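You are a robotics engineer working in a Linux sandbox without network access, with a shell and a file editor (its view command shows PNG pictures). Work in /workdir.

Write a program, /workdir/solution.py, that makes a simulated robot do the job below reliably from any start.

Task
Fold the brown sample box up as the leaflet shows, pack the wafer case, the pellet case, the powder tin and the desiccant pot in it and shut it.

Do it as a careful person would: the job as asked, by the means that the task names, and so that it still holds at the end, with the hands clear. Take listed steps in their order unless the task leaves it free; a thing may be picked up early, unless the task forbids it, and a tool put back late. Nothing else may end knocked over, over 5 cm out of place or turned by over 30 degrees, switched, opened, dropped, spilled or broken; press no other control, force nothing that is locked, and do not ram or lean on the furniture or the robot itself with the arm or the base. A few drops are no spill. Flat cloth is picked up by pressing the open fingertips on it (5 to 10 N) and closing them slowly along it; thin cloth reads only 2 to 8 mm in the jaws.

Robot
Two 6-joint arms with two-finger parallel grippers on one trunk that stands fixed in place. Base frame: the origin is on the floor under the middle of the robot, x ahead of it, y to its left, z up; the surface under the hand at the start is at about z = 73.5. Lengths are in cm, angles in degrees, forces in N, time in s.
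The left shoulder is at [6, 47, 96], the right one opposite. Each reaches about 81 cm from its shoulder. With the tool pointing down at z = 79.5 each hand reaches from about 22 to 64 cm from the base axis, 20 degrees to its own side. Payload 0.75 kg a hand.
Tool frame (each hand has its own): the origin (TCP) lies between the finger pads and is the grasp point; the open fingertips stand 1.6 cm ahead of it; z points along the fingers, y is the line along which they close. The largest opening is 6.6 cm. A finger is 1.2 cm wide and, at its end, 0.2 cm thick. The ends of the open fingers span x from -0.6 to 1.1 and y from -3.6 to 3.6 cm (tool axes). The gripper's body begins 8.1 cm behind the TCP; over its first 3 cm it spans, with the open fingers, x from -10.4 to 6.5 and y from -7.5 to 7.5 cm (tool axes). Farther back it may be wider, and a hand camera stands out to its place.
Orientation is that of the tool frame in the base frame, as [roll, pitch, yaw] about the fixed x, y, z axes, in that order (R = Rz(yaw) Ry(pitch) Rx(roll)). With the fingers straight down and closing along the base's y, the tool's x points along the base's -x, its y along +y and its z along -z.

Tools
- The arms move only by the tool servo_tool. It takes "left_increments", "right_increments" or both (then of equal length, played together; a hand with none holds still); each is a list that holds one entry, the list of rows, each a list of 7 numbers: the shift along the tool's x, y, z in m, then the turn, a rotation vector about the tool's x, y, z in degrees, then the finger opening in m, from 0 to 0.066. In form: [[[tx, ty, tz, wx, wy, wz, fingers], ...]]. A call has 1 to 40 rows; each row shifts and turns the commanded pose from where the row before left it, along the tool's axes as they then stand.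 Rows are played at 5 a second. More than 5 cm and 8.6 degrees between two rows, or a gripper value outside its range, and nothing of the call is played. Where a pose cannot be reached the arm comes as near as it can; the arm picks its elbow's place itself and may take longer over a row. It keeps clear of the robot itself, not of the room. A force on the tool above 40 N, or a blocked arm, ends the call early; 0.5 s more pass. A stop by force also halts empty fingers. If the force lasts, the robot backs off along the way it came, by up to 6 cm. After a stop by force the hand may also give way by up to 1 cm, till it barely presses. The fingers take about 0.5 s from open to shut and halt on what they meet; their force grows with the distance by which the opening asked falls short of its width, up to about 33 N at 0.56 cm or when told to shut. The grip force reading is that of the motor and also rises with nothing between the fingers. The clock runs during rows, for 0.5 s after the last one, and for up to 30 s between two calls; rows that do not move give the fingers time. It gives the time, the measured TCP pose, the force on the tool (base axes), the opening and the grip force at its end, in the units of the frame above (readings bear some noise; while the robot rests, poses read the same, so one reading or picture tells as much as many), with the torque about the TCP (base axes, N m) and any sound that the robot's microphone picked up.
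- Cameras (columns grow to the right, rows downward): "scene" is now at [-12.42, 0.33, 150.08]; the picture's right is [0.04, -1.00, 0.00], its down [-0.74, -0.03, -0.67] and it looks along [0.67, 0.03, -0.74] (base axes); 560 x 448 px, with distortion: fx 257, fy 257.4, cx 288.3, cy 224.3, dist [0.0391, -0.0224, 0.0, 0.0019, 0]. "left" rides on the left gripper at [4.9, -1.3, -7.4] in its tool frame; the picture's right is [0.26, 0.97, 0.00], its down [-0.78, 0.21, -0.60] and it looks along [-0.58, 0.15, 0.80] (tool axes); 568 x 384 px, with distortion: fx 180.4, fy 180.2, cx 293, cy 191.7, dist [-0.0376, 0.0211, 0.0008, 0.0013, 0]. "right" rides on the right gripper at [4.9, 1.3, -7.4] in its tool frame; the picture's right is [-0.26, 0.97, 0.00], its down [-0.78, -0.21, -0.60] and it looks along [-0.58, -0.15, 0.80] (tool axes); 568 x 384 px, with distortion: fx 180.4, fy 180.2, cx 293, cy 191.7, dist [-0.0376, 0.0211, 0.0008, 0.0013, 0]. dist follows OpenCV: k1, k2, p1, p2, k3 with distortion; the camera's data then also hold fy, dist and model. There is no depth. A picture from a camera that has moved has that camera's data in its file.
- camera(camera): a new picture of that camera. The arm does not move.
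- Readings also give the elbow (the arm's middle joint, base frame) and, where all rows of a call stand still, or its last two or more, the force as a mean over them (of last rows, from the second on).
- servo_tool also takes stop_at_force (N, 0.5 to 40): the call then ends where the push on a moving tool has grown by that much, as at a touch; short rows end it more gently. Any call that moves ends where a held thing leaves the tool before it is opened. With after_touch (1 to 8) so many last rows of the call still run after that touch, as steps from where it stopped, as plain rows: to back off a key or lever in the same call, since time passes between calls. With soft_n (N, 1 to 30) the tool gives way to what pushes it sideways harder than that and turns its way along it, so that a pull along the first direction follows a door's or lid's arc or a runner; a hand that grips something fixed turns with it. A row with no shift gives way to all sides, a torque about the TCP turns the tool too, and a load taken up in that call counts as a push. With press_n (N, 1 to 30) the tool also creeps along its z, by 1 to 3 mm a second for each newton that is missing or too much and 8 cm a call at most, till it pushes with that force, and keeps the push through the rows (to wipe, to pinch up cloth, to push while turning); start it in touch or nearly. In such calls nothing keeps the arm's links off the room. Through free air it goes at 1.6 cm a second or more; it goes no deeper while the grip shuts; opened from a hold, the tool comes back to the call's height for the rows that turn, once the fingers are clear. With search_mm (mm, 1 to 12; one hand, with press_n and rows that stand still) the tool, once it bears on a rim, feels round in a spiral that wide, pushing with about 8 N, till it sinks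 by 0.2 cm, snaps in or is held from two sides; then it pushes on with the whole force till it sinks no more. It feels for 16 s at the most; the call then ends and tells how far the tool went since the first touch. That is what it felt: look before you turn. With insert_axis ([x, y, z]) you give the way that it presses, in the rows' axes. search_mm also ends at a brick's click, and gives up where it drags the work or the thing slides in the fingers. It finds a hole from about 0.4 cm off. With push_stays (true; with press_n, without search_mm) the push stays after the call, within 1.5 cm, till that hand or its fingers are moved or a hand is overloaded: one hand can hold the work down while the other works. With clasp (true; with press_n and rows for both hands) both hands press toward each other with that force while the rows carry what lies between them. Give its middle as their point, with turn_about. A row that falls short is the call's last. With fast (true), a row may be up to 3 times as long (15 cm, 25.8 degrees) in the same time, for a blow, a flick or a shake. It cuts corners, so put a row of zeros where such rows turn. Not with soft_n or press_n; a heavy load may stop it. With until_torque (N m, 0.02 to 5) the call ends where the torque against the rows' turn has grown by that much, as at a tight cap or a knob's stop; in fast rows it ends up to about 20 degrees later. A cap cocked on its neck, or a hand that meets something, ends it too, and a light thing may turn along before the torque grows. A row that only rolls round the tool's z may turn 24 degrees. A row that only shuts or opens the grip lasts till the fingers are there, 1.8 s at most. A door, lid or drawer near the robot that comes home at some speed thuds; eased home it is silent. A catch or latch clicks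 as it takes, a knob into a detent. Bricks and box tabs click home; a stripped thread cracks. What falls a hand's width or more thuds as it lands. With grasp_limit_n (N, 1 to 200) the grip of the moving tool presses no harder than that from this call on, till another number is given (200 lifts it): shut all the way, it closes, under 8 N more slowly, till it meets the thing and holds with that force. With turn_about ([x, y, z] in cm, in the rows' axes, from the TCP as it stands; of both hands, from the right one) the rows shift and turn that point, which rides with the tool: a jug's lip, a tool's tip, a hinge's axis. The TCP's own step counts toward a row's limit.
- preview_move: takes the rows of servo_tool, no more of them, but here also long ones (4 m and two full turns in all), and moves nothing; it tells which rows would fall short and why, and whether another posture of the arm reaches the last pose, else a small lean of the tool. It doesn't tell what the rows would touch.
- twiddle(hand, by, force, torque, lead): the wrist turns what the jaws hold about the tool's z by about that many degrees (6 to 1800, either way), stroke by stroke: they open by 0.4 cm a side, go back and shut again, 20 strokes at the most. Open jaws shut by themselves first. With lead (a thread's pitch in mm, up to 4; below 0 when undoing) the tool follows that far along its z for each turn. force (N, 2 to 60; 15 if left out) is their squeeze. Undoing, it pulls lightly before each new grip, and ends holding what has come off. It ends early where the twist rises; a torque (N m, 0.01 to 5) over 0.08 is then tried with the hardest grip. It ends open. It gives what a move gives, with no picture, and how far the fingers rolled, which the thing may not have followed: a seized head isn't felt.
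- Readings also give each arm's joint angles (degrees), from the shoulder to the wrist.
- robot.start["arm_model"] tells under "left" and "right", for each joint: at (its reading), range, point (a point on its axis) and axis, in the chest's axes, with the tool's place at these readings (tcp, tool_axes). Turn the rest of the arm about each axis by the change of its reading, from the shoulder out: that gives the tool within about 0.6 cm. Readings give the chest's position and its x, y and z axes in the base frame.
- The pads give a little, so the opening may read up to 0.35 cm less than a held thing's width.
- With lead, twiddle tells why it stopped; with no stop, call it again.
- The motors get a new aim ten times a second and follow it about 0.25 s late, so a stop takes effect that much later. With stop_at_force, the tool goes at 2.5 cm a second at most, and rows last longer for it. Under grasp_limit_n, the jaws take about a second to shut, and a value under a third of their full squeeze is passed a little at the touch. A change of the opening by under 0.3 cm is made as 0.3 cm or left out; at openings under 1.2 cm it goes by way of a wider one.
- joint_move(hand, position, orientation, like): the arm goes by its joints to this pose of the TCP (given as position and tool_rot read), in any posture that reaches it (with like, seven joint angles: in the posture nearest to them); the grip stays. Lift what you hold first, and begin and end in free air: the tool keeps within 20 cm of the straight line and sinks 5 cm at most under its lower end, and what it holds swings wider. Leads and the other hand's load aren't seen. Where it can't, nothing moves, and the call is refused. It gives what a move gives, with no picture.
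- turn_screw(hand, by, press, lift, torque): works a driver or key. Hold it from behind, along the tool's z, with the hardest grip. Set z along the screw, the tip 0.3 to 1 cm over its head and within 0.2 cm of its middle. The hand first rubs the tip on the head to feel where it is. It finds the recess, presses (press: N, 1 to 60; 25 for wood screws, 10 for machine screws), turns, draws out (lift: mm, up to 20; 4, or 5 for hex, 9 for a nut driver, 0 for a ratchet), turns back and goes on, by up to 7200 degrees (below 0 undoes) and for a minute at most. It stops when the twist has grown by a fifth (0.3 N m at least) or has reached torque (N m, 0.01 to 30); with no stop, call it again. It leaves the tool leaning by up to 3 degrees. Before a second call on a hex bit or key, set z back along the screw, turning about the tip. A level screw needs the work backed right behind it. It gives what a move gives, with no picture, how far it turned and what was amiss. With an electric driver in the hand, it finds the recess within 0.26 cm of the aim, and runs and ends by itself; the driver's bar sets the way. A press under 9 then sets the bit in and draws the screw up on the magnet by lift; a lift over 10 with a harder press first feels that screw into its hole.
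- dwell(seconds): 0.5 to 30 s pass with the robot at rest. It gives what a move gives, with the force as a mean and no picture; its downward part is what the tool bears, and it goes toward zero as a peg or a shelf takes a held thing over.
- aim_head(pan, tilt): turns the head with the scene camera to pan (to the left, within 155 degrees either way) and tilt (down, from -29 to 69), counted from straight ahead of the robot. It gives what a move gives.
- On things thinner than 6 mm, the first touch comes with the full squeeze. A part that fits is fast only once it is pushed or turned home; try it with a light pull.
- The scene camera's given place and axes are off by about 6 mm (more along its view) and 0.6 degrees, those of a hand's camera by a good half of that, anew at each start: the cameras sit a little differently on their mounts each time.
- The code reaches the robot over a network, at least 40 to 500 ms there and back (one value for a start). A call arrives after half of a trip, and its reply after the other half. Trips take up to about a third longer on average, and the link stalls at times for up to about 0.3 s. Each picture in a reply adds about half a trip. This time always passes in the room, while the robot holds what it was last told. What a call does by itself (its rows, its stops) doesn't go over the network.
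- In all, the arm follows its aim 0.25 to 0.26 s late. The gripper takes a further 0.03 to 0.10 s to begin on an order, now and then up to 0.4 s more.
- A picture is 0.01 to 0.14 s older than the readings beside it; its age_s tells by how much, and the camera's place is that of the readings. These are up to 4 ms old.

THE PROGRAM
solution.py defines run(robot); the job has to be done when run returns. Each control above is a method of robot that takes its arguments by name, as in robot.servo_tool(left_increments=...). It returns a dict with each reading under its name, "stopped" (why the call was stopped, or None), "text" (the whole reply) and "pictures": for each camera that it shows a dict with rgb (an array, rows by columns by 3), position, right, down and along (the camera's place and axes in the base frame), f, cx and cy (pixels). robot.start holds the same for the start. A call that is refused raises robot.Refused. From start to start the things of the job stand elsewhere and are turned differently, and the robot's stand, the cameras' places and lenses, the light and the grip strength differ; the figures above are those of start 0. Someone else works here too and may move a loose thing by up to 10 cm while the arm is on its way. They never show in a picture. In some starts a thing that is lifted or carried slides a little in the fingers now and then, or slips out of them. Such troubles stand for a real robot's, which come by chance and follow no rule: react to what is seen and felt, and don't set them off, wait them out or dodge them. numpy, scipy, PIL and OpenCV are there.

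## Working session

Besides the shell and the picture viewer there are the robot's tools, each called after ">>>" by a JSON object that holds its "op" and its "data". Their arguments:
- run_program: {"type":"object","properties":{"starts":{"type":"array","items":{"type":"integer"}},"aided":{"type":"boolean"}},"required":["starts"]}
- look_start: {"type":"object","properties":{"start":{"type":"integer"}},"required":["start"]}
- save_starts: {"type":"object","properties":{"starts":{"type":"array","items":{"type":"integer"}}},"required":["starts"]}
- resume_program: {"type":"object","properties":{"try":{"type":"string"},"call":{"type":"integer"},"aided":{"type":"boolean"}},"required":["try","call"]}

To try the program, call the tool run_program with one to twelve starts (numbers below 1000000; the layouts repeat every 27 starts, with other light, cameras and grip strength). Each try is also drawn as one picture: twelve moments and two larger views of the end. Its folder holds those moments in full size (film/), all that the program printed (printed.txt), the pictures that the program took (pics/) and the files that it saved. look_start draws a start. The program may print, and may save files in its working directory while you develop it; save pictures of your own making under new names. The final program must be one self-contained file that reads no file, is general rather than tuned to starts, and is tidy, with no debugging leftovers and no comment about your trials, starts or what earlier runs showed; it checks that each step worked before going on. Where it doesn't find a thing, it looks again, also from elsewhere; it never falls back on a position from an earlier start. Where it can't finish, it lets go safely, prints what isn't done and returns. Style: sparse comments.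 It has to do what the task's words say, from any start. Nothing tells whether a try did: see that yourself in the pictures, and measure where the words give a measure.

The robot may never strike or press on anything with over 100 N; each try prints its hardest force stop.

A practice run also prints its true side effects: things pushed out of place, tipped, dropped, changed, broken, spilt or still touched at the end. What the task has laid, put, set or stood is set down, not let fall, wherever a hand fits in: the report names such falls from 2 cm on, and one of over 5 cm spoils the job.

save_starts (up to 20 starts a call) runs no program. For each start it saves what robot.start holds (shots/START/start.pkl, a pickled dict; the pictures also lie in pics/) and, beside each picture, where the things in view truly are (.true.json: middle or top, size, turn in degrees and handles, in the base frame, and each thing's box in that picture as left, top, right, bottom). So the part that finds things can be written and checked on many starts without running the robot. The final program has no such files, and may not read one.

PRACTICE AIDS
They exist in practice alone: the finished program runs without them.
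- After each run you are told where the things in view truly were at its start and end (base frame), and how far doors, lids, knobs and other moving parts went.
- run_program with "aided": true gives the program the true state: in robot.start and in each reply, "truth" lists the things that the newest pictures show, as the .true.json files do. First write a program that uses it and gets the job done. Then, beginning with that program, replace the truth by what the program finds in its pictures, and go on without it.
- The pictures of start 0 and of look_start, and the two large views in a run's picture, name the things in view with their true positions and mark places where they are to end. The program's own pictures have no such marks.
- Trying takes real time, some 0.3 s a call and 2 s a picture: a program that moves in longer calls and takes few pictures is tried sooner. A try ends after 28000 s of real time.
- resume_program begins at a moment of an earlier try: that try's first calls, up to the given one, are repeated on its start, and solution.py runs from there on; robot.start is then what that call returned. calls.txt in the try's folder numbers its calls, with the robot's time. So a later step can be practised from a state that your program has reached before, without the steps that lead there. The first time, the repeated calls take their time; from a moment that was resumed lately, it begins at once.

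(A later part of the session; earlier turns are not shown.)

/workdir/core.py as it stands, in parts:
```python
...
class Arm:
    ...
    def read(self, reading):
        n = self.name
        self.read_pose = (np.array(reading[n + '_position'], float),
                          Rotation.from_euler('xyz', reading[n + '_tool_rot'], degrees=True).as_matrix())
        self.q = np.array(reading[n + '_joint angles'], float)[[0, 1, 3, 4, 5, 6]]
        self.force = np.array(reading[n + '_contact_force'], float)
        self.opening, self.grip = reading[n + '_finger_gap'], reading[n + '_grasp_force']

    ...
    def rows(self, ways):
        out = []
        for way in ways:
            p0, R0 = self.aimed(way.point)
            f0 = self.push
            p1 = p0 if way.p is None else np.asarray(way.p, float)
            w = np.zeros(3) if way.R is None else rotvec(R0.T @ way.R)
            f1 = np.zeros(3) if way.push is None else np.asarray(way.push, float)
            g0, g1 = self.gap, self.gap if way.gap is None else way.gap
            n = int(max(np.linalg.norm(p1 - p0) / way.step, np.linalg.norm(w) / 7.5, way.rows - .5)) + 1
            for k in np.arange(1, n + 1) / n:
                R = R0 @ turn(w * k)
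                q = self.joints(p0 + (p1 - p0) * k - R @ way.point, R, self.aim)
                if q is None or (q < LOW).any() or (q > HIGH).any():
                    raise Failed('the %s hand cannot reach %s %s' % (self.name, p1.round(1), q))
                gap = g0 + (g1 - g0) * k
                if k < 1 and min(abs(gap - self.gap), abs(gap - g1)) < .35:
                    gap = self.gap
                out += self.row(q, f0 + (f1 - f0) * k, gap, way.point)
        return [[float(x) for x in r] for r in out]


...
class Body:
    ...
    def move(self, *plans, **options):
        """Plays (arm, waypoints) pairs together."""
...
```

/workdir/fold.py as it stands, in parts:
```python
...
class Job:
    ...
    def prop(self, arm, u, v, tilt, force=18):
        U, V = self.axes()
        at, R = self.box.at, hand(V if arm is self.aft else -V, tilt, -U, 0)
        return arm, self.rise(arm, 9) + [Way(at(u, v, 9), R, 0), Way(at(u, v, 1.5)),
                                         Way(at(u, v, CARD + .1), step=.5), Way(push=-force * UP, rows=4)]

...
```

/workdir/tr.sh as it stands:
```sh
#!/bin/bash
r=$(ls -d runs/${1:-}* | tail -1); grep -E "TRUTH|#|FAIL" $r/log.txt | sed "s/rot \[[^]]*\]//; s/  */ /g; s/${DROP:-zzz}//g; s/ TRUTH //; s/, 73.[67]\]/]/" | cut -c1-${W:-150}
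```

```bash
cd /workdir && cat fold.py dev.py mk.py
```

```text
# ---------------------------------------------------------------- the job

PLACE = (41.5, -6.2, -5.)
CREASE = 3.8e-4     # N m per degree and cm


def rest(angle):
    """The angle that a crease springs back to."""
    return .555 * angle - 4.2


class Job:
    def __init__(self, robot):
        self.robot, self.body = robot, Body(robot)
        self.move = self.body.move

    def assign(self, box):
        self.box = box
        self.fore, self.aft = (self.body.right, self.body.left)[::box.lid]

    def axes(self):
        return self.box.axes.T[:2]

    def upright(self, arm, lean=0., tilt=0.):
        """Closing across the box, leaning to the arm's own end of it."""
        U, V = self.axes()
        return hand(U, tilt, V if arm is self.aft else -V, lean)

    def rise(self, arm, height):
        p = arm.aimed()[0]
        return [Way(rows=2)] * bool(arm.push.any()) + [Way([p[0], p[1], max(p[2], TABLE + height)])]

    def hold(self, arm, u, v, lean, force=18, height=CARD, gap=6.6):
        R, at = self.upright(arm, lean), self.box.at
        height += .45 * sin(lean)
        return arm, self.rise(arm, 9) + [Way(at(u, v, 9), R, gap), Way(at(u, v, height + 1.2)),
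                                         Way(at(u, v, height), step=.5), Way(push=-force * UP, rows=4)]

    def prop(self, arm, u, v, tilt, force=18):
        U, V = self.axes()
        at, R = self.box.at, hand(V if arm is self.aft else -V, tilt, -U, 0)
        return arm, self.rise(arm, 9) + [Way(at(u, v, 9), R, 0), Way(at(u, v, 1.5)),
                                         Way(at(u, v, CARD + .1), step=.5), Way(push=-force * UP, rows=4)]

    def pinch_up(self, arm, hinge, out, side, length, lean=0.):
        """Starts a flat flap: one finger stands beside its crease, the other lifts it by its edge."""
        gap, press = min(6.6, length + 2.2), -20 * UP
        R = hand(out, 4, side, lean)
        outer, edge = finger(R, out, gap), hinge + length * out
        self.move((arm, self.rise(arm, 7) + [
            Way(edge + .9 * out + 7 * UP, R, gap, point=outer), Way(edge + .9 * out + 1.2 * UP, point=outer),
            Way(edge + .9 * out, push=-2 * UP, step=.5, point=outer),
            Way(edge, push=-2 * UP - 3 * out, step=.4, point=outer),
            Way(push=press - 3 * out, rows=4)]))
        for tilt in 3.2, 2, .8, -.4:
            gap = arm.opening - .45
            R = hand(out, tilt, side, lean)
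            self.move((arm, [Way(edge, R, gap, press - 2 * out, point=finger(R, out, gap + .2)),
                             Way(push=press - 2 * out, rows=2)]), grasp_limit_n=10)
            if arm.grip > 6:
                break
        gap = arm.opening
        inner = finger(R, -out, gap - .15)
        self.move((arm, [Way(gap=gap - 1.5, push=press, point=inner),
                         Way(R=hand(out, -23, side, lean), push=press, rows=5, point=inner)]))
        lifted = arm.grip > 5 and arm.opening > gap - 1
        self.snap('pinched %s' % lifted)
        self.move((arm, [Way(push=press / 4, rows=2, point=inner), Way(gap=gap + .4, point=inner),
                         Way(arm.aimed(inner)[0] + .7 * UP + .4 * out, point=inner),
                         Way(edge + .8 * out + 3.8 * UP, rows=2, point=finger(R, out, gap + .4))]))
        return lifted

    def start_flap(self, arm, hinge, out, side, length, lean=0.):
        for _ in range(3):
            A = self.box.axes
            lifted = self.pinch_up(arm, self.box.at(*hinge), A @ [*out, 0], A @ [*side, 0], length, lean)
            self.look('started')
            if lifted:
                return

    def sweep(self, arm, hinge, out, side, length, width, top, tilt=30., lean=0., late=(10., 25.), gap=4.):
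        """Goes under a started flap and bends it over to `top` degrees."""
        hinge, out, side = self.box.at(*hinge), self.box.axes @ [*out, 0], self.box.axes @ [*side, 0]
        R = hand(out, tilt, side, lean)
        outer = finger(R, out, gap)
        edge, low, r = hinge + length * out, .45 * sin(lean) * UP, length - 1.1

        def arc(a, r, R=None, step=.8):
            normal = cos(a) * UP - sin(a) * out
            force = CREASE * width * (.445 * a + 12.6) / (r if a > 70 else length) * 100
            return Way(hinge + .12 * UP + r * (cos(a) * out + sin(a) * UP) - .12 * normal + low * abs(cos(a)), R,
                       push=force * normal, step=step, point=outer)
        self.move((arm, [Way(edge + 1.2 * out + 2.5 * UP, R, gap, point=outer), Way(edge + 1.2 * out + UP, point=outer),
                         Way(edge + 1.2 * out + low, push=-UP, step=.5, point=outer),
                         Way(edge - .7 * out + low, push=-UP - 1.5 * out, step=.5, point=outer),
                         arc(15, length - .9, step=.5), arc(35, length - 1.1, step=.6),
                         arc(60, r, hand(out, late[0], side, late[1]), .6)] +
                   [arc(a, r) for a in np.linspace(60, top, 7)[1:]] + [arc(top, r)]), grasp_limit_n=200)
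        self.snap('swept')
        back = [arc(a, r, step=1.5) for a in np.linspace(top, rest(top) - 25, 5)[1:]]
        for way, k in zip(back, (.6, .3, 0, 0)):
            way.push = way.push * k
        self.move((arm, back + [Way(back[-1].p + 5 * UP, point=outer)]))

    def fold_side(self, s):
        name = 'far side' if s > 0 else 'near side'
        U, V = self.axes()
        self.move((self.aft, self.rise(self.aft, 9) + [Way(self.box.at(0, 14, 10), hand(V, 35, -U, 0))]))
        self.start_flap(self.fore, (8.1 * s, -5.5), (s, 0), (0, -1), 4.85)
        U, V = self.axes()
        lean = 28 if s > 0 else 5
        self.move((self.fore, [Way(self.box.at(11 * s, -6, 7), hand(s * U, 20, -V, lean))]))
        self.move(self.prop(self.aft, -2 * s, 5, 35))
        self.sweep(self.fore, (8.1 * s, -4.5), (s, 0), (0, -1), 4.85, 17, 158,
                   *((22, 28, (10, 25)) if s > 0 else (26, 5, (5, 15))))
        self.box.angle[name] = 80
        self.look(name)

    def fold_wing(self, s):
        U, V = self.axes()
        self.move((self.fore, self.rise(self.fore, 10) + [Way(self.box.at(0, 3, 10), hand(-V, 22, -U, 0))]))
        if s:
            hinge, out, side, length = (7.75 * s, 23), (s, 0), (0, 1), 3.95
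        else:
            hinge, out, side, length = (-3, 26.7), (0, 1), (-1, 0), 3.98
        self.start_flap(self.aft, hinge, out, side, length)
        tilt, lean, late = {1: (22, 28, (10, 28)), -1: (26, 10, (8, 20)), 0: (30, 0, (28, 0))}[s]
        A = self.box.axes
        self.move((self.aft, [Way(self.box.at(*np.add(hinge, np.multiply(out, 3.5)), 6), hand(A @ [*out, 0], tilt, A @ [*side, 0], lean))]))
        self.move(self.prop(self.fore, -2 * s, 17, 22, 22))
        self.sweep(self.aft, hinge, out, side, length, 13, 178, tilt, lean, late)
        self.look('wing')

    def nudge(self, arm, s):
        """Takes up the slack that folding the ears has left in a side's crease."""
        R, name = self.upright(arm, 25, -10 * s), 'far side' if s > 0 else 'near side'

        def spot(a):
            return self.box.on(name, [s * 12, -4.5, -.4], **{name: a})
        self.move((arm, self.rise(arm, 8) + [Way(spot(50) + 4 * UP, R, 0), Way(spot(50), step=1.5), Way(spot(75)),
                                             Way(spot(97), step=.6), Way(spot(60), step=1), Way(spot(60) + 5 * UP)]))

    def fold_ear(self, arm, s):
        end = 1 if arm is self.aft else -1
        near = 'far ' if s > 0 else 'near '
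        name = near + ('back ear' if end > 0 else 'front ear')

        def spot(a):
            return self.box.on(name, [s * 11.1, end * 11.4, -.5], **{name: a})
        R = self.upright(arm, 30, -15 if s > 0 else 0)
        ways = self.rise(arm, 8) + [Way(spot(-60) + 5 * UP, R, 0), Way(spot(-60), step=1.5)]
        ways += [Way(spot(a), step=1.2) for a in np.linspace(-40, 160, 11)]
        self.move((arm, ways))
        self.snap(name)
        self.move((arm, [Way(spot(a), step=2) for a in np.linspace(150, 65, 5)] + [Way(spot(65) + 5 * UP)]))
        self.box.angle[name] = 85

    def fold_ears(self):
        self.move((self.aft, self.rise(self.aft, 9) + [Way(self.box.at(0, 15, 10))]))
        self.move(self.prop(self.fore, 0, -5, 35))
        for s in (1, -1):
            self.fold_ear(self.aft, s)
        self.move((self.fore, self.rise(self.fore, 10) + [Way(self.box.at(0, -16, 10))]))
        self.look('back ears')
        self.move(self.prop(self.aft, 0, 3.3, 35))
        for s in (1, -1):
            self.fold_ear(self.fore, s)
            self.nudge(self.fore, s)
        self.look('front ears')

    def shift(self, *place):
        for i in range(3):
            d = np.array(place) - self.box.pose
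            if np.abs(d[:2]).max() < .6 and abs(d[2]) < 1.6:
                break
            self.move(self.prop(self.fore, 0, -1, 18, 10), self.prop(self.aft, -2, 20, 15, 10))
            goal, plans = Box(*place, self.box.lid), []
            for arm, u, v in (self.fore, 0, -1), (self.aft, -2, 20):
                p = goal.at(u, v, CARD + .1)
                f = unit(p - self.box.at(u, v, CARD + .1)) * 5 - 10 * UP
                plans.append((arm, [Way(push=f), Way(p, push=f, rows=10), Way(push=f, rows=2), Way(rows=2), Way(p + 9 * UP)]))
            self.move(*plans)
            self.look('shifted')

    def on_wall(self, front, top, inner, tilt, gap, r, force, towards=1, clear=0., step=.8):
        """A fingertip on the outer face of the inner wall, r from its crease."""
        U, V = self.axes()
        R = hand(-V, tilt, -U, 0)
        a = front + top + inner
        return Way(self.box.on('inner', [0, -13.2 - r, -.25 - clear], front=front, top=top, inner=inner), R, gap,
                   force * (cos(a) * UP + sin(a) * V), step=step, point=finger(R, towards * V, gap))

    def raise_front(self):
        arm, push = self.fore, self.on_wall
        if not self.aft.push.any():
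            self.move(self.prop(self.aft, 0, 3.3, 35))
        U, V = self.axes()
        self.start_flap(arm, (0, -13.2), (0, -1), (-1, 0), 4.6)
        U, V = self.axes()
        at = self.box.at
        R = hand(-V, 32, -U, 0)
        outer = finger(R, -V, 6.6)
        self.move((arm, [Way(at(0, -19.5, 3), R, 6.6, point=outer), Way(at(0, -19.5, 1), point=outer),
                         Way(at(0, -19.5), push=-UP, step=.5, point=outer),
                         Way(at(0, -17.2), push=-UP + V, step=.5, point=outer)] +
                   [push(*a, 32, 6.6, 3.7, f, -1) for *a, f in ((8, 3, 5, 1), (25, 6, 6, 1), (45, 9, 9, 1.5), (70, 12, 12, 2))] +
                   [Way(rows=1)]), grasp_limit_n=200)
        self.snap('up')
        self.move((arm, [push(*a, 32, 6.6, 3.7, 0, -1, step=1.5) for a in ((50, 10, 10), (33, 6, 6))] +
                   [push(30, 6, 6, 35, 6.6, 3.7, 0, -1, 1.5, 1.5), Way(at(0, -20, 9), gap=4)]))
        self.look('half')

    def roll_front(self):
        arm, push = self.fore, self.on_wall
        if not self.aft.push.any():
            self.move(self.prop(self.aft, 0, 3.3, 35), (arm, [push(33, 6, 6, 46, 4, 4, 0, clear=5, step=4)]))
            self.look()
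        U, V = self.axes()
        at = self.box.at
        r, f = P.get('r', 3.8), P.get('f', 84)
        self.move((arm, [push(33, 6, 6, 46, 4, r, 0, clear=2, step=2), push(33, 6, 6, 46, 4, r, 0),
                         push(55, 10, 9, 46, 4, r, 1), push(f - 10, 17, 15, 46, 4.5, r, 2.5), push(f, 27, 23, 42, 5.5, r, 4)]))
        self.snap('up2')
        self.move((arm, [push(f, 40, 35, 34, 6, r, 5)]))
        self.snap('open')
        self.move((arm, [push(f, 52, 47, 24, 6, r, 6)]))
        self.snap('a')
        self.move((arm, [push(85, 63, 60, 12, 5, r, 7)]))
        self.snap('b')
        self.move((arm, [push(88, 75, 72, 3, 3.2, r - .3, 7)]))
        self.snap('c')
        self.move((arm, [Way(at(0, -7.33, 1.7), hand(-V, 0, -U, 0), gap=0, rows=4), Way(rows=3)]))
        self.snap('d')
        self.move((arm, [Way(gap=3, rows=2), Way(at(0, -7.33, 10))]))
        self.look('front')

# ---- dev helpers
import pickle,os
P=eval('dict(%s)'%os.environ.get('P','')); TABLE+=float(os.environ.get('DH',0))
np.set_printoptions(precision=2, suppress=True, linewidth=200)
STD = ('time','left_','right_','chest','head pan','left joints','right joints')
def say(*a):
    with open('log.txt','a') as f: print(*a,file=f)
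def _note(self, o, rows):
    ex=' | '.join(l for l in o['text'].split('\n') if not l.startswith(STD))[:200]
    for a in rows:
        p,R=a.aimed(); R2=a.place(a.q)[1]
        say('%.1f'%o['time'],a.name[0],('# '+ex) if ex else '','aim',p-[0,0,TABLE],'err',a.tip()-p,'rot',rotvec(R2@R.T).round(1),'push',a.push.round(0),'F',a.force.round(0),'gap',a.opening,o[a.name+'_grasp_force'])
    with open('log.pkl','ab') as f: pickle.dump(([dict(name=a.name,aim=a.aim,pull=a.pull,slack=a.slack,sent=a.sent,push=a.push,q=a.q,error=a.error,moved=a in rows) for a in (self.left,self.right)],{k:v for k,v in o.items() if k not in('pictures',)}),f)
Body.note=_note
def short(n): return n[17:].replace('left ','L').replace('right ','R').replace(' ','').replace('front','f').replace('back','b').replace('wall','W').replace('lidw','w').replace('lidf','f')
def truth(o,tag=''):
    t=o.get('truth') or []
    b=[x for x in t if x['name']=='brown sample box']
    ang={short(x['name']):x['now'] for x in t if 'now' in x}
    say('   TRUTH',tag,*['%s %s %s'%(x['centre'],x['yaw'],x['tilt']) for x in b],*['%s=%.0f'%kv for kv in sorted(ang.items()) if abs(kv[1])>1.5])
    if not b: return None,None,ang
    return np.array(b[0]['centre']),b[0]['yaw'],ang
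CAL={(5,'left'):[0.09,0.3,0.08,-0.93,-1.25,3.26,0.09,0.27,0.04,-0.21,-0.17,-0.07,-0.49,-0.17,-0.02,0.2,-0.3,0],
(5,'right'):[1.04,0.82,-0.81,-3.27,1.94,0.34,-0.19,0.43,0.06,-0.11,-0.06,-0.05,0.38,0.02,-0.19,-0.07,-0.05,0.03],
(10,'left'):[0.14,0.17,-0.07,0.34,-2.54,-1.28,0.18,-0.19,-0.05,-0.26,0.06,0.03,-0.55,0.19,0.03,0.02,-0.03,0],
(10,'right'):[0.38,0.14,0.35,-1.41,-1.68,-0.59,0.18,0.2,-0.15,0.18,0,-0.02,-0.59,0.1,-0.19,-0.24,-0.42,0.01],
(23,'left'):[0.96,-0.03,-0.16,-1.15,-2.01,-0.39,-0.07,0.12,0.22,-0.01,0.19,-0.01,-0.46,0.38,-0.14,0.12,0.14,-0.03],
(23,'right'):[-0.67,0.27,-0.68,0.81,5.48,-1.01,0.12,0.15,0.09,-0.4,-0.24,-0.03,1.19,-0.13,-0.11,0.33,0.73,-0.02]}
def which(robot):
    c=[x for x in robot.start['truth'] if x['name']=='brown sample box'][0]['centre']
    return {(46.3, 3.4): 5, (48.3, -6.6): 10, (45.5, -1.0): 23}[tuple(c[:2])]
class Counter:
    def __init__(s,r,n): s.r,s.n,s.start=r,n,r.start
    def __getattr__(s,k):
        v=getattr(s.r,k)
        if k not in('servo_tool','camera','dwell','aim_head','joint_move'): return v
        def g(*a,**kw): s.n+=1; return v(*a,**kw)
        return g
class Dev(Job):
    def snap(s,tag='',cam=None):
        if (s.robot.local is True) and not tag.startswith('_'): s.robot.view(tag)
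        return truth(s.robot.camera(camera=cam or s.last.name),tag)
    def look(s,tag=''):
        c,yaw,a=s.snap('_'+tag)
        if c is None: c,yaw,a=s.snap('_'+tag,'scene')
        s.box.pose=np.array([c[0],c[1],yaw])+eval(os.environ.get('OFF','0'))
    def cheat(s,k,v):
        if (s.robot.local is True): s.robot.cheat(k,v)
    def drag(s):
        for i in range(3):
            d=np.array(PLACE)-s.box.pose
            if np.abs(d[:2]).max()<.6 and abs(d[2])<1.6: break
            s.move(s.hold(s.fore,0,-4,25,8),s.hold(s.aft,0,16,25,8))
            goal=Box(*PLACE,s.box.lid); U,V=goal.axes.T[:2]; Q=[]
            for a,v,side in((s.fore,-4,-V),(s.aft,16,V)):
                p=goal.at(0,v,.44); f=unit(p-s.box.at(0,v,.44))*4
                Q.append((a,[Way(push=f-8*UP),Way(p,hand(U,0,side,25),push=f-8*UP,rows=14),Way(push=f-8*UP,rows=2),Way(rows=2),Way(p+8*UP)]))
            s.move(*Q); s.look('dragged')
def run(robot):
    import base64
    st=pickle.loads(base64.b64decode(RESUME)) if RESUME else None
    robot=Counter(robot,st['n'] if st else 0); J=Dev(robot); B=J.body; J.last=B.right
    mv=J.move
    def move(*p,**k): J.last=p[0][0]; return mv(*p,**k)
    J.move=move
    if st:
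        for a in(B.left,B.right): a.__dict__.update(st[a.name])
        J.assign(Box(*st['pose'],1)); J.box.angle=st['angle']
    else:
        if not (robot.local is True):
            for a in (B.left,B.right): a.error=np.array(CAL[which(robot),a.name],float)
        c,yaw,_=truth(robot.start); J.assign(Box(c[0],c[1],yaw,1))
    try:
        for name in STAGES:
            say('# STAGE',name,'call',robot.n)
            with open('stages.pkl','ab') as f: pickle.dump(dict(stage=name,n=robot.n,pose=J.box.pose,angle=J.box.angle,left=B.left.__dict__,right=B.right.__dict__),f)
            if name!='end': eval('J.'+name)
    except Failed as e: say('FAILED',e); print('FAILED',e)
"""mk.py 'stage;stage' [RUN STAGE]"""
import sys,pickle,base64,glob,py_compile
res=None
if len(sys.argv)>2:
    run=glob.glob('runs/'+sys.argv[2]+'*')[0]
    with open(run+'/stages.pkl','rb') as f:
        while True:
            st=pickle.load(f)
            if st['stage']==sys.argv[3]: break
    res=base64.b64encode(pickle.dumps(st)); print('resume',run,'call',st['n'])
src=''.join(open(f).read() for f in('core.py','geo.py','fold.py','dev.py'))+'\nRESUME=%r\nSTAGES=%r\n'%(res,sys.argv[1].split(';')+['end'])
open('solution.py','w').write(src); py_compile.compile('solution.py',doraise=True)
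```

View /workdir/start0/pics/000_scene.png

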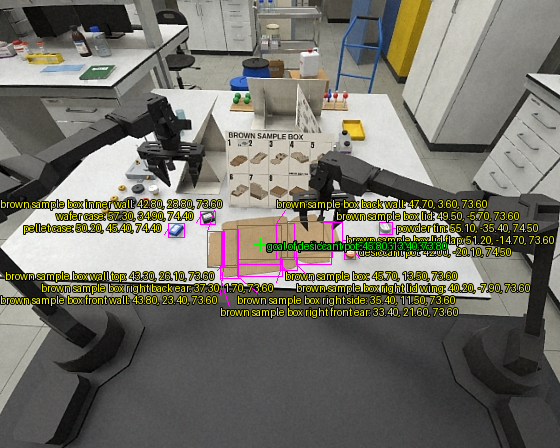

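```bash
cd /workdir && ls runs && ls runs/022*/ && ./tr.sh 022 | head -80; cat /tmp/o1 | tail -30; cat sheet.py grid.py
```

```text
003_start0
004_start0
005_start23
006_start23
007_start23
008_start23
009_start23
010_start23
011_start10
011_start23
011_start5
012_start23
013_start10
013_start23
013_start5
014_start10
014_start23
014_start5
015_start10
015_start5
016_start10
016_start5
017_start10
017_start5
018_start10
018_start5
019_start10
020_start10
020_start5
021_start10
022_start10
calls.txt
film
film.png
log.pkl
log.txt
pics
printed.txt
solution.py
stages.pkl
[48.3, -6.6] 1.0 0
# STAGE drag() call 0
_dragged [42.8, -6.2] -3.0 0
_dragged [41.8, -6.3] -4.0 0
# STAGE fold_side(1) call 6
_pressed [41.8, -6.3] -4.0 0
pinched [42.1, -6.4] -5.0 0 Rside=8
_started [42.0, -6.3] -5.0 0 Rside=8
swept [41.6, -6.5] -7.0 0 Rbear=-16 Rfear=-16 Rside=142
_far side [41.5, -6.5] -7.0 0 Rbear=-5 Rfear=-5 Rside=76
# STAGE fold_side(-1) call 20
_pressed [42.0, -6.5] -6.0 0 Rbear=-5
pinched [42.0, -6.5] -6.0 0 Lside=32 Rbear=-5
_started [42.3, -6.4] -6.0 0 Lside=11 Rbear=-5
swept [42.4, -6.4] -6.0 0 Lbear=-42 Lfear=-42 Lside=151 Rbear=-4 Rfear=-4 Rside=75
_near side [42.4, -6.4] -6.0 0 Lbear=-28 Lfear=-28 Lside=80 Rbear=-4 Rside=75
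# STAGE fold_ears() call 34
far back ear [42.5, -6.4] -6.0 0 Lfear=-28 Lside=80 Rbear=151 Rfear=-4 Rside=66
near back ear [42.5, -6.4] -6.0 0 Lbear=165 Lfear=-28 Lside=80 Rbear=81 Rfear=-4 Rside=66
_back ears [42.4, -6.4] -6.0 0 Lbear=87 Lside=80 Rbear=81 Rfear=-4
far front ear [42.4, -6.4] -6.0 0 Lbear=87 Lside=80 Rbear=81 Rfear=152 Rside=67
near front ear [42.4, -6.4] -6.0 0 Lbear=87 Lfear=151 Lside=69 Rbear=81 Rfear=81 Rside=67
_front ears [42.4, -6.4] -6.0 0 Lbear=87 Lfear=80 Lside=68 Rbear=81 Rfear=81 Rside=67
# STAGE roll_front() call 54
_pressed [42.4, -6.4] -6.0 0 Lbear=87 Lfear=80 Lside=68 Rbear=81 Rfear=81 Rside=67
pinched [42.4, -6.4] -6.0 0 Lbear=87 Lfear=80 Lside=68 Rbear=81 Rfear=81 Rside=67 Wtop=18 innerW=18
_started [42.5, -6.3] -6.0 0 Lbear=87 Lfear=80 Lside=68 Rbear=81 Rfear=81 Rside=66 Wtop=4 innerW=4
up [42.5, -6.3] -6.0 0 Lbear=87 Lfear=82 Lside=68 Rbear=81 Rfear=81 Rside=66 Wtop=12 fW=71 innerW=11
_half [42.5, -6.3] -6.0 0 Lbear=87 Lfear=80 Lside=68 Rbear=81 Rfear=81 Rside=66 Wtop=6 fW=34 innerW=6
up2 [42.5, -6.3] -6.0 0 Lbear=87 Lfear=123 Lside=67 Rbear=81 Rfear=120 Rside=66 Wtop=16 fW=100 innerW=14
open [42.5, -6.3] -6.0 0 Lbear=87 Lfear=140 Lside=65 Rbear=81 Rfear=136 Rside=64 Wtop=25 fW=105 innerW=16
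a [42.5, -6.3] -6.0 0 Lbear=87 Lfear=146 Lside=65 Rbear=81 Rfear=146 Rside=65 Wtop=46 fW=106 innerW=17
b [42.5, -6.3] -6.0 0 Lbear=87 Lfear=167 Lside=67 Rbear=81 Rfear=167 Rside=66 Wtop=106 fW=98 innerW=14
c [42.5, -6.3] -6.0 0 Lbear=87 Lfear=159 Lside=67 Rbear=81 Rfear=158 Rside=66 Wtop=138 fW=71 innerW=12
d [42.5, -6.3] -5.0 0 Lbear=87 Lfear=161 Lside=67 Rbear=81 Rfear=161 Rside=65 Wtop=147 fW=77 innerW=10
_front [42.5, -6.3] -5.0 0 Lbear=87 Lfear=161 Lside=67 Rbear=81 Rfear=161 Rside=65 Wtop=147 fW=77 innerW=10
# STAGE away(J.fore) call 79
# STAGE fold_wing(1) call 80
_gripped [42.5, -6.3] -5.0 0 Lfear=95 Rbear=81 Wtop=87 fW=56 innerW=6
turned [42.5, -6.3] -3.0 0 Lfear=95 Rbear=81 Rwing=23 Wtop=87 fW=56 innerW=6
_curled [42.3, -6.3] -3.0 0 Lfear=95 Rbear=80 Rwing=23 Wtop=87 fW=56 innerW=6
_gripped [42.2, -6.4] -2.0 0 Lfear=95 Rbear=80 Wtop=87 fW=56 innerW=6
turned [42.1, -6.3] -2.0 0 Lfear=95 Rbear=80 Rwing=10 Wtop=87 fW=56 innerW=6
closed [42.0, -6.3] -2.0 0 Lfear=95 Rbear=80 Rwing=10 Wtop=87 fW=56 innerW=6
_curled [41.8, -6.3] -2.0 0 Lfear=95 Rbear=80 Rwing=10 Wtop=87 fW=56 innerW=6
_gripped [41.9, -6.4] -2.0 0 Lfear=94 Rbear=80 Wtop=87 fW=56 innerW=6
turned [41.6, -6.1] -1.0 0 Lfear=94 Rbear=80 Rwing=10 Wtop=87 fW=56 innerW=6
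closed [41.6, -6.1] -1.0 0 Lfear=94 Rbear=80 Rwing=10 Wtop=87 fW=56 innerW=6
_curled [41.1, -6.1] -1.0 0 Lfear=94 Rbear=80 Rwing=10 Wtop=87 fW=56 innerW=6
# STAGE fold_wing(-1) call 105
_gripped [41.1, -6.1] -1.0 0 Lbear=87 Lfear=94 Rwing=10 Wtop=87 fW=56 innerW=6
turned [41.1, -6.1] -1.0 0 Lbear=87 Lfear=94 Rwing=10 Wtop=87 fW=56 innerW=6
_curled [41.7, -6.5] -1.0 0 Lbear=87 Lfear=94 Rfear=95 Wtop=87 fW=56 innerW=6
_gripped [41.7, -6.5] -1.0 0 Lbear=87 Lfear=94 Rwing=10 Wtop=87 fW=56 innerW=6
turned [41.6, -6.5] -1.0 0 Lbear=87 Lfear=94 Rwing=10 Wtop=87 fW=56 innerW=6
closed [41.6, -6.5] -1.0 0 Lbear=87 Lfear=94 Rwing=10 Wtop=87 fW=56 innerW=6
_curled [41.8, -6.7] -1.0 0 Lbear=87 Lfear=94 Rwing=10 Wtop=87 fW=56 innerW=6
288.7 l # stops so far: 1, the hardest at 40 N | stopped in row 2 (left hand): the force on the tool passed its limit at 40 N (the readings are from a
FAILED a move was stopped: stopped in row 2 (left hand): the force on the tool passed its limit at 40 N (the readings are from after the stop); the co
import sys,glob,cv2,numpy as np,os
run=sorted(glob.glob('runs/*'))[-1] if sys.argv[1]=='-' else glob.glob('runs/'+sys.argv[1]+'*')[0]
fs=sorted(glob.glob(run+'/pics/*.png'))
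fs=[f for f in fs if not os.path.basename(f).startswith('000')]
sel=eval('fs['+sys.argv[2]+']') if len(sys.argv)>2 else fs
n=int(sys.argv[3]) if len(sys.argv)>3 else 3
ims=[]
for f in sel:
    im=cv2.imread(f)
    if 'scene' in f:
        import cam
        c=cam.load(f[:-4]); u,v=cam.proj(c,[44,2,77])[0]; s=c['f']/257
        M=np.array([[3/s,0,284-u*3/s],[0,3/s,192-v*3/s]]); im=cv2.warpAffine(im,M,(568,384),flags=cv2.INTER_CUBIC)
    else: im=cv2.rotate(im,cv2.ROTATE_180)
    cv2.putText(im,os.path.basename(f)[:-4],(5,20),0,.6,(0,0,255),2); ims.append(im)
while len(ims)%n: ims.append(ims[0]*0)
cv2.imwrite('v/a.jpg',np.vstack([np.hstack(ims[i:i+n]) for i in range(0,len(ims),n)]),[1,88])
print(run,len(fs))
"""grid.py STATE 'regex of log line' 'ENV=a|b' ... : runs the local sim over a grid"""
import sys,os,subprocess,itertools,re
from concurrent.futures import ThreadPoolExecutor
st,pat=sys.argv[1:3]; K=[a.split('=',1) for a in sys.argv[3:]]
def go(a):
    i,vals=a; e=dict(os.environ,J='g%d'%i,OMP_NUM_THREADS='1',OPENBLAS_NUM_THREADS='1',**{k[0]:v for k,v in zip(K,vals)})
    o=subprocess.run(['python3','sim.py','10',e.get('AT','41.5,-6.2,-5'),st.replace('$S',e.get('S',''))],env=e,capture_output=True,text=True); o=o.stdout+o.stderr[-300:]
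    return ' '.join(v for k,v in zip(K,vals) if '|' in k[1])+' : '+eval(pat,dict(o=o,ang=ang,re=re))
def ang(o,tag,*ks):
    l=[x for x in o.split('\n') if 'TRUTH %s '%tag in x]
    if not l: return '-'
    d=dict(re.findall(r'(\w+)=(-?\d+)',l[-1])); return ','.join(d.get(k,'0') for k in ks)
with ThreadPoolExecutor(2) as ex:
    for r in ex.map(go,enumerate(itertools.product(*[k[1].split('|') for k in K]))): print(r)
```

```bash
cd /workdir && python3 - <<'E'
s=open('core.py').read()
s=s.replace("g0, g1 = self.gap, self.gap if way.gap is None else way.gap","g0, g1 = self.gap, self.gap if way.gap is None else float(np.clip(way.gap, 0, 6.6))")
open('core.py','w').write(s)
E
python3 mk.py 'fold_side(1)' && time ALL=1 NS=3 MF=.8 J=1 python3 sim.py 10 41.5,-6.2,-5 | cut -c1-190; grep -n "pinched" -B8 runs/022*/log.txt | sed 's/rot \[[^]]*\]//; s/  */ /g' | cut -c1-170 | head -50
```

```text
   TRUTH  [41.5, -6.2, 73.6] -5.0 0
# STAGE fold_side(1) call 0
2.1 l  aim [42.72  7.75 10.  ] err [-0.  0.  0.] rot [0. 0. 0.] push [0. 0. 0.] F [ 3. -1.  9.] gap 6.6 -0.0
7.8 r  aim [ 50.64 -12.52   0.23] err [ 0.1   0.03 -0.  ] rot [-0.1 -0.2 -0.3] push [ -3.   0. -20.] F [31. 21. 25.] gap 6.58 -0.9
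9.1 r  aim [ 50.77 -12.53   0.18] err [ 0.18 -0.01 -0.02] rot [-0.1 -0.4  0.1] push [ -2.   0. -20.] F [38. 27. 13.] gap 6.14 0.5
10.4 r  aim [ 50.99 -12.55   0.1 ] err [ 0.09 -0.02  0.02] rot [ 0.2  0.  -0.1] push [ -2.   0. -20.] F [34. 23. 14.] gap 5.75 3.7
11.7 r  aim [ 51.18 -12.57   0.04] err [-0.03  0.01  0.13] rot [ 0.1  0.2 -0. ] push [ -2.   0. -20.] F [32. 22. 17.] gap 5.74 10.0
13.6 r  aim [ 50.96 -12.55   1.17] err [-0.02 -0.13 -0.06] rot [-0.1  0.1 -0.1] push [  0.   0. -20.] F [12. 12. 14.] gap 4.18 -3.7
   TRUTH pinched False [41.4, -6.2, 73.6] -5.5 0 Rside=14
15.5 r  aim [ 51.9  -12.63   2.6 ] err [ 0. -0.  0.] rot [ 0. -0. -0.] push [0. 0. 0.] F [-4. -4. -8.] gap 6.14 -0.0
   TRUTH _started [41.1, -6.0, 73.6] -6.3 0 Rside=12
19.8 r  aim [ 50.1  -12.53   0.23] err [ 0.1   0.03 -0.  ] rot [-0.1 -0.2 -0.3] push [ -3.   0. -20.] F [28. 19. 26.] gap 6.59 -0.9
21.1 r  aim [ 50.22 -12.54   0.18] err [ 0.18 -0.01 -0.02] rot [-0.1 -0.4  0.1] push [ -2.   0. -20.] F [36. 25. 13.] gap 6.15 0.5
22.4 r  aim [ 50.44 -12.56   0.1 ] err [ 0.01 -0.01  0.01] rot [ 0.1  0.2 -0.2] push [ -2.   0. -20.] F [34. 23. 15.] gap 5.69 -0.6
23.7 r  aim [ 50.66 -12.59   0.04] err [-0.19  0.06  0.13] rot [0.1 0.4 0.1] push [ -2.   0. -20.] F [25. 18. 18.] gap 5.55 10.0
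25.6 r  aim [ 50.45 -12.57   1.13] err [-0.02 -0.01  0.06] rot [ 0.1  0.  -0.3] push [  0.   0. -20.] F [17. 17. 15.] gap 4.5 10.0
   TRUTH pinched False [40.9, -5.9, 73.6] -6.9 0 Rside=36
27.5 r  aim [ 51.44 -12.68   2.64] err [ 0. -0.  0.] rot [ 0. -0. -0.] push [0. 0. 0.] F [-4. -4. -8.] gap 5.95 -0.0
   TRUTH _started [40.7, -5.8, 73.6] -7.4 0 Rside=19
31.8 r  aim [ 49.57 -12.5    0.23] err [ 0.1   0.02 -0.  ] rot [-0.1 -0.2 -0.3] push [ -3.   0. -20.] F [25. 17. 26.] gap 6.59 -0.8
33.1 r  aim [ 49.7  -12.51   0.18] err [ 0.18 -0.01 -0.02] rot [-0.1 -0.4  0.1] push [ -2.   0. -20.] F [34. 24. 13.] gap 6.15 0.5
34.4 r  aim [ 49.91 -12.54   0.1 ] err [ 0.03 -0.02  0.01] rot [ 0.1  0.1 -0.2] push [ -2.   0. -20.] F [32. 23. 15.] gap 5.69 -0.7
35.7 r  aim [ 50.14 -12.57   0.04] err [-0.25  0.08  0.12] rot [0.  0.5 0.2] push [ -2.   0. -20.] F [24. 17. 18.] gap 5.38 8.3
37.6 r  aim [ 49.93 -12.55   1.1 ] err [-0.07  0.04  0.09] rot [ 0.2  0.1 -0.4] push [  0.   0. -20.] F [16. 18. 16.] gap 4.29 10.0
   TRUTH pinched False [40.5, -5.7, 73.6] -8.0 0 Rside=43
39.5 r  aim [ 50.99 -12.68   2.67] err [ 0. -0.  0.] rot [ 0. -0. -0.] push [0. 0. 0.] F [-4. -4. -8.] gap 5.78 -0.0
   TRUTH _started [40.4, -5.6, 73.6] -8.3 0 Rside=22
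41.6 r  aim [ 50.42 -13.13   7.  ] err [ 0. -0. -0.] rot [-0. -0. -0.] push [0. 0. 0.] F [-29. -13.   4.] gap 5.78 0.0
45.1 l  aim [39.14 -0.36  0.35] err [-0.02  0.05 -0.02] rot [ 0.1 -0.  -0.1] push [  0.   0. -18.] F [ 2. -1. 26.] gap -0.06 -3.4
52.0 r  aim [ 42.42 -10.44   2.18] err [0.14 0.08 0.33] rot [ 0.3 -0.1 -0.1] push [ -5.   1. -13.] F [12.  2. 26.] gap 3.99 -0.5
   TRUTH swept [40.3, -5.7, 73.6] -8.8 0 Rbear=-4 Rfear=-3 Rside=152
54.7 r  aim [ 47.86 -11.24   8.71] err [ 0. -0. -0.] rot [ 0. -0. -0.] push [0. 0. 0.] F [-4. -2. -9.] gap 4.0 -0.0
   TRUTH _far side [40.3, -5.7, 73.6] -8.9 0 Rbear=-4 Rfear=-3 Rside=80
# STAGE end call 31
END 54.69999999996322
11-20.0 l aim [42.89 9.74 8.44] err [-0.14 0.01 -0.3 ] push [0. 0. 0.] F [-0. 0. -6.] gap 6.6 0.1
12- TRUTH _dragged [41.8, -6.3, 73.7] -4.0 0
13-# STAGE fold_side(1) call 6
14-24.1 l aim [42.78 7.67 10. ] err [-0.09 -0.01 -0.29] push [0. 0. 0.] F [ 7. -5. -4.] gap 6.6 0.2
15-28.4 r aim [ 51.03 -12.46 -0.03] err [ 0.46 -0.14 0.09] push [ -3. 0. -20.] F [-6. -6. 23.] gap 6.6 0.0
16- TRUTH _pressed [41.8, -6.3, 73.7] -4.0 0
17-35.4 r aim [ 51.03 -12.46 -0.03] err [ 0.71 -0.26 -0.01] push [ 0. 0. -20.] F [-1. -2. 17.] gap 5.94 5.2
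18-37.6 r aim [ 50.7 -12.44 1.57] err [-0.17 -0.42 -0.44] push [ 0. 0. -20.] F [ 4. 3. 12.] gap 4.29 0.1
19: TRUTH pinched [42.1, -6.4, 73.6] -5.0 0 Rside=8
--
26-57.0 r aim [ 48.59 -11.39 9.76] err [-0.18 0.06 -0.63] push [0. 0. 0.] F [-1. 1. -4.] gap 6.58 0.1
27- TRUTH _far side [41.5, -6.5, 73.6] -7.0 0 Rbear=-5 Rfear=-5 Rside=76
28-# STAGE fold_side(-1) call 20
29-60.0 l aim [43.21 7.4 10. ] err [ 0.01 0.02 -0.34] push [0. 0. 0.] F [ 8. -6. -4.] gap 0.0 17.2
30-64.7 r aim [ 31.26 -10.78 -0.03] err [ 0.44 -0.52 0.04] push [ 3. -0. -20.] F [ 2. 1. 25.] gap 6.53 0.1
31- TRUTH _pressed [42.0, -6.5, 73.7] -6.0 0 Rbear=-5
32-71.8 r aim [ 31.26 -10.78 -0.03] err [-0.33 -0.43 -0.05] push [ 0. 0. -20.] F [-1. -3. 30.] gap 4.95 5.8
33-73.9 r aim [ 31.54 -10.82 1.3 ] err [-0.26 -0.39 -0.07] push [ 0. 0. -20.] F [-8. -9. 24.] gap 4.71 6.8
34: TRUTH pinched [42.0, -6.5, 73.6] -6.0 0 Lside=32 Rbear=-5
--
61- TRUTH near front ear [42.4, -6.4, 73.6] -6.0 0 Lbear=87 Lfear=151 Lside=69 Rbear=81 Rfear=81 Rside=67
62-156.6 r aim [ 36.22 -15.32 8.68] err [ 0.1 -0.02 -0.03] push [0. 0. 0.] F [-1. -0. -6.] gap 0.0 17.0
63- TRUTH _front ears [42.4, -6.4, 73.6] -6.0 0 Lbear=87 Lfear=80 Lside=68 Rbear=81 Rfear=81 Rside=67
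64-# STAGE roll_front() call 54
65-163.1 r aim [ 41.87 -21.04 -0.02] err [-0.33 -0.05 0. ] push [ 0. 3. -20.] F [ 0. -2. 23.] gap 6.34 0.0
66- TRUTH _pressed [42.4, -6.4, 73.6] -6.0 0 Lbear=87 Lfear=80 Lside=68 Rbear=81 Rfear=81 Rside=67
67-170.5 r aim [ 41.87 -21.04 -0.02] err [-0.37 -0.4 -0. ] push [ 0. 0. -20.] F [-6. -4. 24.] gap 5.52 6.6
68-172.5 r aim [ 41.9 -20.73 1.47] err [-0.3 -0.19 -0.02] push [ 0. 0. -20.] F [-11. -9. 25.] gap 5.3 6.6
69: TRUTH pinched [42.4, -6.4, 73.6] -6.0 0 Lbear=87 Lfear=80 Lside=68 Rbear=81 Rfear=81 Rside=67 Wtop=18 innerW=18
real	0m9.237s
user	0m9.264s
sys	0m0.076s
```

```bash
cd /workdir && sed -i 's/lifted = arm.grip > 5 and arm.opening > gap - 1$/lifted = arm.grip > 5/' fold.py && python3 mk.py 'drag();fold_side(1);fold_side(-1);fold_ears();raise_front();roll_front();shift(41.5,-13,2);fold_wing(1);fold_wing(-1);fold_wing(0)' && time NS=3 MF=.8 J=1 python3 sim.py 10 41.5,-6.2,-5 | cut -c1-190
```

```text
   TRUTH  [41.5, -6.2, 73.6] -5.0 0
# STAGE drag() call 0
# STAGE fold_side(1) call 0
   TRUTH pinched False [41.4, -6.2, 73.6] -5.5 0 Rside=14
   TRUTH _started [41.1, -6.0, 73.6] -6.3 0 Rside=12
   TRUTH pinched True [40.9, -5.9, 73.6] -6.9 0 Rside=36
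   TRUTH _started [40.7, -5.8, 73.6] -7.4 0 Rside=19
   TRUTH swept [40.6, -5.8, 73.6] -7.8 0 Rbear=-4 Rfear=-4 Rside=152
   TRUTH _far side [40.6, -5.8, 73.6] -7.9 0 Rbear=-4 Rfear=-4 Rside=80
# STAGE fold_side(-1) call 23
   TRUTH pinched True [40.8, -5.8, 73.6] -7.1 0 Lside=32 Rbear=-4 Rfear=-4 Rside=80
   TRUTH _started [41.4, -5.4, 73.6] -6.1 0 Lside=15 Rbear=-4 Rfear=-4 Rside=80
   TRUTH swept [42.1, -5.5, 73.6] -2.6 0 Lbear=-3 Lfear=-2 Lside=151 Rbear=-4 Rfear=-4 Rside=80
   TRUTH _near side [42.1, -5.5, 73.6] -2.6 0 Lbear=-3 Lfear=-2 Lside=79 Rbear=-4 Rfear=-4 Rside=80
# STAGE fold_ears() call 36
   TRUTH far back ear [42.2, -5.5, 73.6] -2.3 0 Lbear=-3 Lfear=-2 Lside=79 Rbear=153 Rfear=-4 Rside=71
   TRUTH near back ear [42.2, -5.5, 73.6] -1.9 0 Lbear=141 Lfear=-2 Lside=71 Rbear=81 Rfear=-4 Rside=73
   TRUTH _back ears [42.2, -5.5, 73.6] -1.7 0 Lbear=75 Lfear=-2 Lside=72 Rbear=81 Rfear=-4 Rside=73
   TRUTH far front ear [42.2, -5.5, 73.6] -1.7 0 Lbear=74 Lfear=-2 Lside=72 Rbear=81 Rfear=154 Rside=73
   TRUTH near front ear [42.2, -5.5, 73.6] -2.1 0 Lbear=74 Lfear=144 Lside=72 Rbear=81 Rfear=81 Rside=76
   TRUTH _front ears [42.3, -5.4, 73.6] -2.2 0 Lbear=74 Lfear=76 Lside=79 Rbear=81 Rfear=81 Rside=76
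# STAGE raise_front() call 57
   TRUTH pinched True [42.3, -5.7, 73.6] -2.2 0 Lbear=74 Lfear=76 Lside=79 Rbear=81 Rfear=81 Rside=76 Wtop=15 innerW=19
   TRUTH _started [42.4, -5.7, 73.6] -1.7 0 Lbear=74 Lfear=76 Lside=79 Rbear=81 Rfear=81 Rside=76 Wtop=4 innerW=6
   TRUTH up [42.4, -5.7, 73.6] -2.0 0 Lbear=74 Lfear=82 Lside=75 Rbear=81 Rfear=83 Rside=76 Wtop=9 fW=69 innerW=9
   TRUTH _half [42.4, -5.7, 73.6] -2.2 0 Lbear=74 Lfear=76 Lside=75 Rbear=81 Rfear=81 Rside=76 Wtop=4 fW=33 innerW=6
# STAGE roll_front() call 69
   TRUTH up2 [42.3, -5.7, 73.6] -2.4 0 Lbear=74 Lfear=93 Lside=75 Rbear=81 Rfear=92 Rside=76 Wtop=20 fW=90 innerW=19
   TRUTH open [42.3, -5.7, 73.6] -2.4 0 Lbear=74 Lfear=94 Lside=77 Rbear=81 Rfear=94 Rside=77 Wtop=32 fW=88 innerW=35
   TRUTH a [42.3, -5.7, 73.6] -2.4 0 Lbear=74 Lfear=94 Lside=81 Rbear=81 Rfear=94 Rside=81 Wtop=44 fW=86 innerW=50
   TRUTH b [42.3, -5.7, 73.6] -2.4 0 Lbear=74 Lfear=88 Lside=85 Rbear=81 Rfear=88 Rside=85 Wtop=58 fW=86 innerW=65
   TRUTH c [42.3, -5.7, 73.6] -2.4 0 Lbear=74 Lfear=89 Lside=85 Rbear=81 Rfear=89 Rside=85 Wtop=60 fW=86 innerW=80
171.3 r #  HITS {'CLICK': 0} aim [ 42.12 -13.02   1.7 ] err [ 0.16 -0.06  0.57] rot [ 0.  -0.2 -0. ] push [0. 0. 0.] F [-20. -19.  14.] gap 0.79 33.0
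   TRUTH d [42.4, -5.7, 73.6] -2.1 0 Lbear=74 Lfear=89 Lside=90 Rbear=81 Rfear=89 Rside=90 Wtop=91 fW=90 innerW=91
   TRUTH _front [42.4, -5.7, 73.6] -2.2 0 Lbear=74 Lfear=89 Lside=90 Rbear=81 Rfear=89 Rside=90 Wtop=90 fW=90 innerW=90
# STAGE shift(41.5,-13,2) call 83
177.7 r #  HITS {'left rails/right rails': 8} aim [42.36 -6.7   0.35] err [-0.   -0.1  -0.06] rot [-0.1  0.1  0. ] push [  0.   0. -10.] F [ 2.  2. 17.] gap -0.03 -1.5
177.7 l #  HITS {'left rails/right rails': 8} aim [41.17 14.36  0.35] err [-0.04  0.06 -0.06] rot [ 0.1  0.1 -0.1] push [  0.   0. -10.] F [ 3. -2. 18.] gap -0.02 -1.0
   TRUTH _shifted [41.6, -12.9, 73.6] 2.0 0 Lbear=74 Lfear=89 Lside=90 Rbear=81 Rfear=89 Rside=90 Wtop=90 fW=90 innerW=90
# STAGE fold_wing(1) call 86
   TRUTH pinched False [41.5, -12.9, 73.6] 3.1 0 Lbear=74 Lfear=89 Lside=89 Rbear=81 Rfear=89 Rside=90 Rwing=15 Wtop=90 fW=90 innerW=90
   TRUTH _started [41.3, -13.1, 73.6] 4.0 0 Lbear=74 Lfear=89 Lside=89 Rbear=81 Rfear=89 Rside=90 Rwing=15 Wtop=90 fW=90 innerW=90
   TRUTH pinched False [41.4, -13.2, 73.6] 5.1 0 Lbear=74 Lfear=89 Lside=89 Rbear=81 Rfear=89 Rside=90 Rwing=38 Wtop=90 fW=90 innerW=90
   TRUTH _started [41.3, -13.3, 73.6] 5.8 0 Lbear=74 Lfear=89 Lside=89 Rbear=81 Rfear=89 Rside=90 Rwing=22 Wtop=90 fW=90 innerW=90
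   TRUTH pinched False [41.4, -13.4, 73.6] 6.9 0 Lbear=74 Lfear=89 Lside=89 Rbear=81 Rfear=89 Rside=90 Rwing=44 Wtop=90 fW=90 innerW=90
   TRUTH _started [41.3, -13.5, 73.6] 7.6 0 Lbear=74 Lfear=89 Lside=89 Rbear=81 Rfear=89 Rside=89 Rwing=26 Wtop=90 fW=90 innerW=90
   TRUTH swept [41.4, -13.5, 73.6] 8.0 0 Lbear=74 Lfear=89 Lside=89 Rbear=81 Rfear=89 Rside=89 Rwing=173 Wtop=90 fW=90 innerW=90
   TRUTH _wing [41.4, -13.5, 73.6] 8.0 0 Lbear=74 Lfear=89 Lside=89 Rbear=81 Rfear=89 Rside=89 Rwing=92 Wtop=90 fW=90 innerW=90
# STAGE fold_wing(-1) call 116
   TRUTH pinched True [41.4, -13.5, 73.6] 7.4 0 Lbear=74 Lfear=89 Lside=90 Lwing=37 Rbear=81 Rfear=89 Rside=89 Rwing=92 Wtop=90 fW=90 innerW=90
   TRUTH _started [41.8, -13.9, 73.6] 6.2 0 Lbear=74 Lfear=89 Lside=90 Lwing=18 Rbear=81 Rfear=89 Rside=89 Rwing=91 Wtop=90 fW=90 innerW=90
   TRUTH swept [41.9, -13.9, 73.6] 6.0 0 Lbear=74 Lfear=89 Lside=89 Lwing=177 Rbear=81 Rfear=89 Rside=89 Rwing=91 Wtop=90 fW=90 innerW=90
   TRUTH _wing [41.9, -14.0, 73.6] 6.1 0 Lbear=74 Lfear=89 Lside=89 Lwing=94 Rbear=81 Rfear=89 Rside=89 Rwing=91 Wtop=90 fW=90 innerW=90
# STAGE fold_wing(0) call 129
   TRUTH pinched True [41.7, -14.1, 73.6] 5.7 0 Lbear=74 Lfear=90 Lside=89 Lwing=94 Rbear=81 Rfear=89 Rside=89 Rwing=91 Wtop=90 fW=89 flap=33 innerW=90
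   TRUTH _started [42.1, -15.2, 73.6] 5.7 0 Lbear=74 Lfear=90 Lside=89 Lwing=94 Rbear=81 Rfear=89 Rside=89 Rwing=91 Wtop=90 fW=89 flap=14 innerW=90
   TRUTH swept [42.1, -15.3, 73.6] 5.5 0 Lbear=74 Lfear=90 Lside=89 Lwing=94 Rbear=81 Rfear=90 Rside=89 Rwing=91 Wtop=90 fW=89 flap=175 innerW=90
   TRUTH _wing [42.1, -15.3, 73.6] 5.5 0 Lbear=74 Lfear=90 Lside=89 Lwing=94 Rbear=81 Rfear=90 Rside=89 Rwing=91 Wtop=90 fW=89 flap=93 innerW=90
# STAGE end call 144
END 290.20000000004956
real	0m51.424s
user	0m51.307s
sys	0m0.079s
```

```bash
cd /workdir && python3 - <<'E'
s=open('fold.py').read()
s=s.replace("            self.move(self.prop(self.fore, 0, -1, 18, 10), self.prop(self.aft, -2, 20, 15, 10))\n","            self.move(self.prop(self.aft, -2, 20, 15, 10))\n            self.move(self.prop(self.fore, 0, -1, 18, 10))\n")
open('fold.py','w').write(s)
E
python3 mk.py 'drag();fold_side(1);fold_side(-1);fold_ears();raise_front();roll_front();shift(41.5,-13,2);fold_wing(1);fold_wing(-1);fold_wing(0)'
```

```text
(no output)
```

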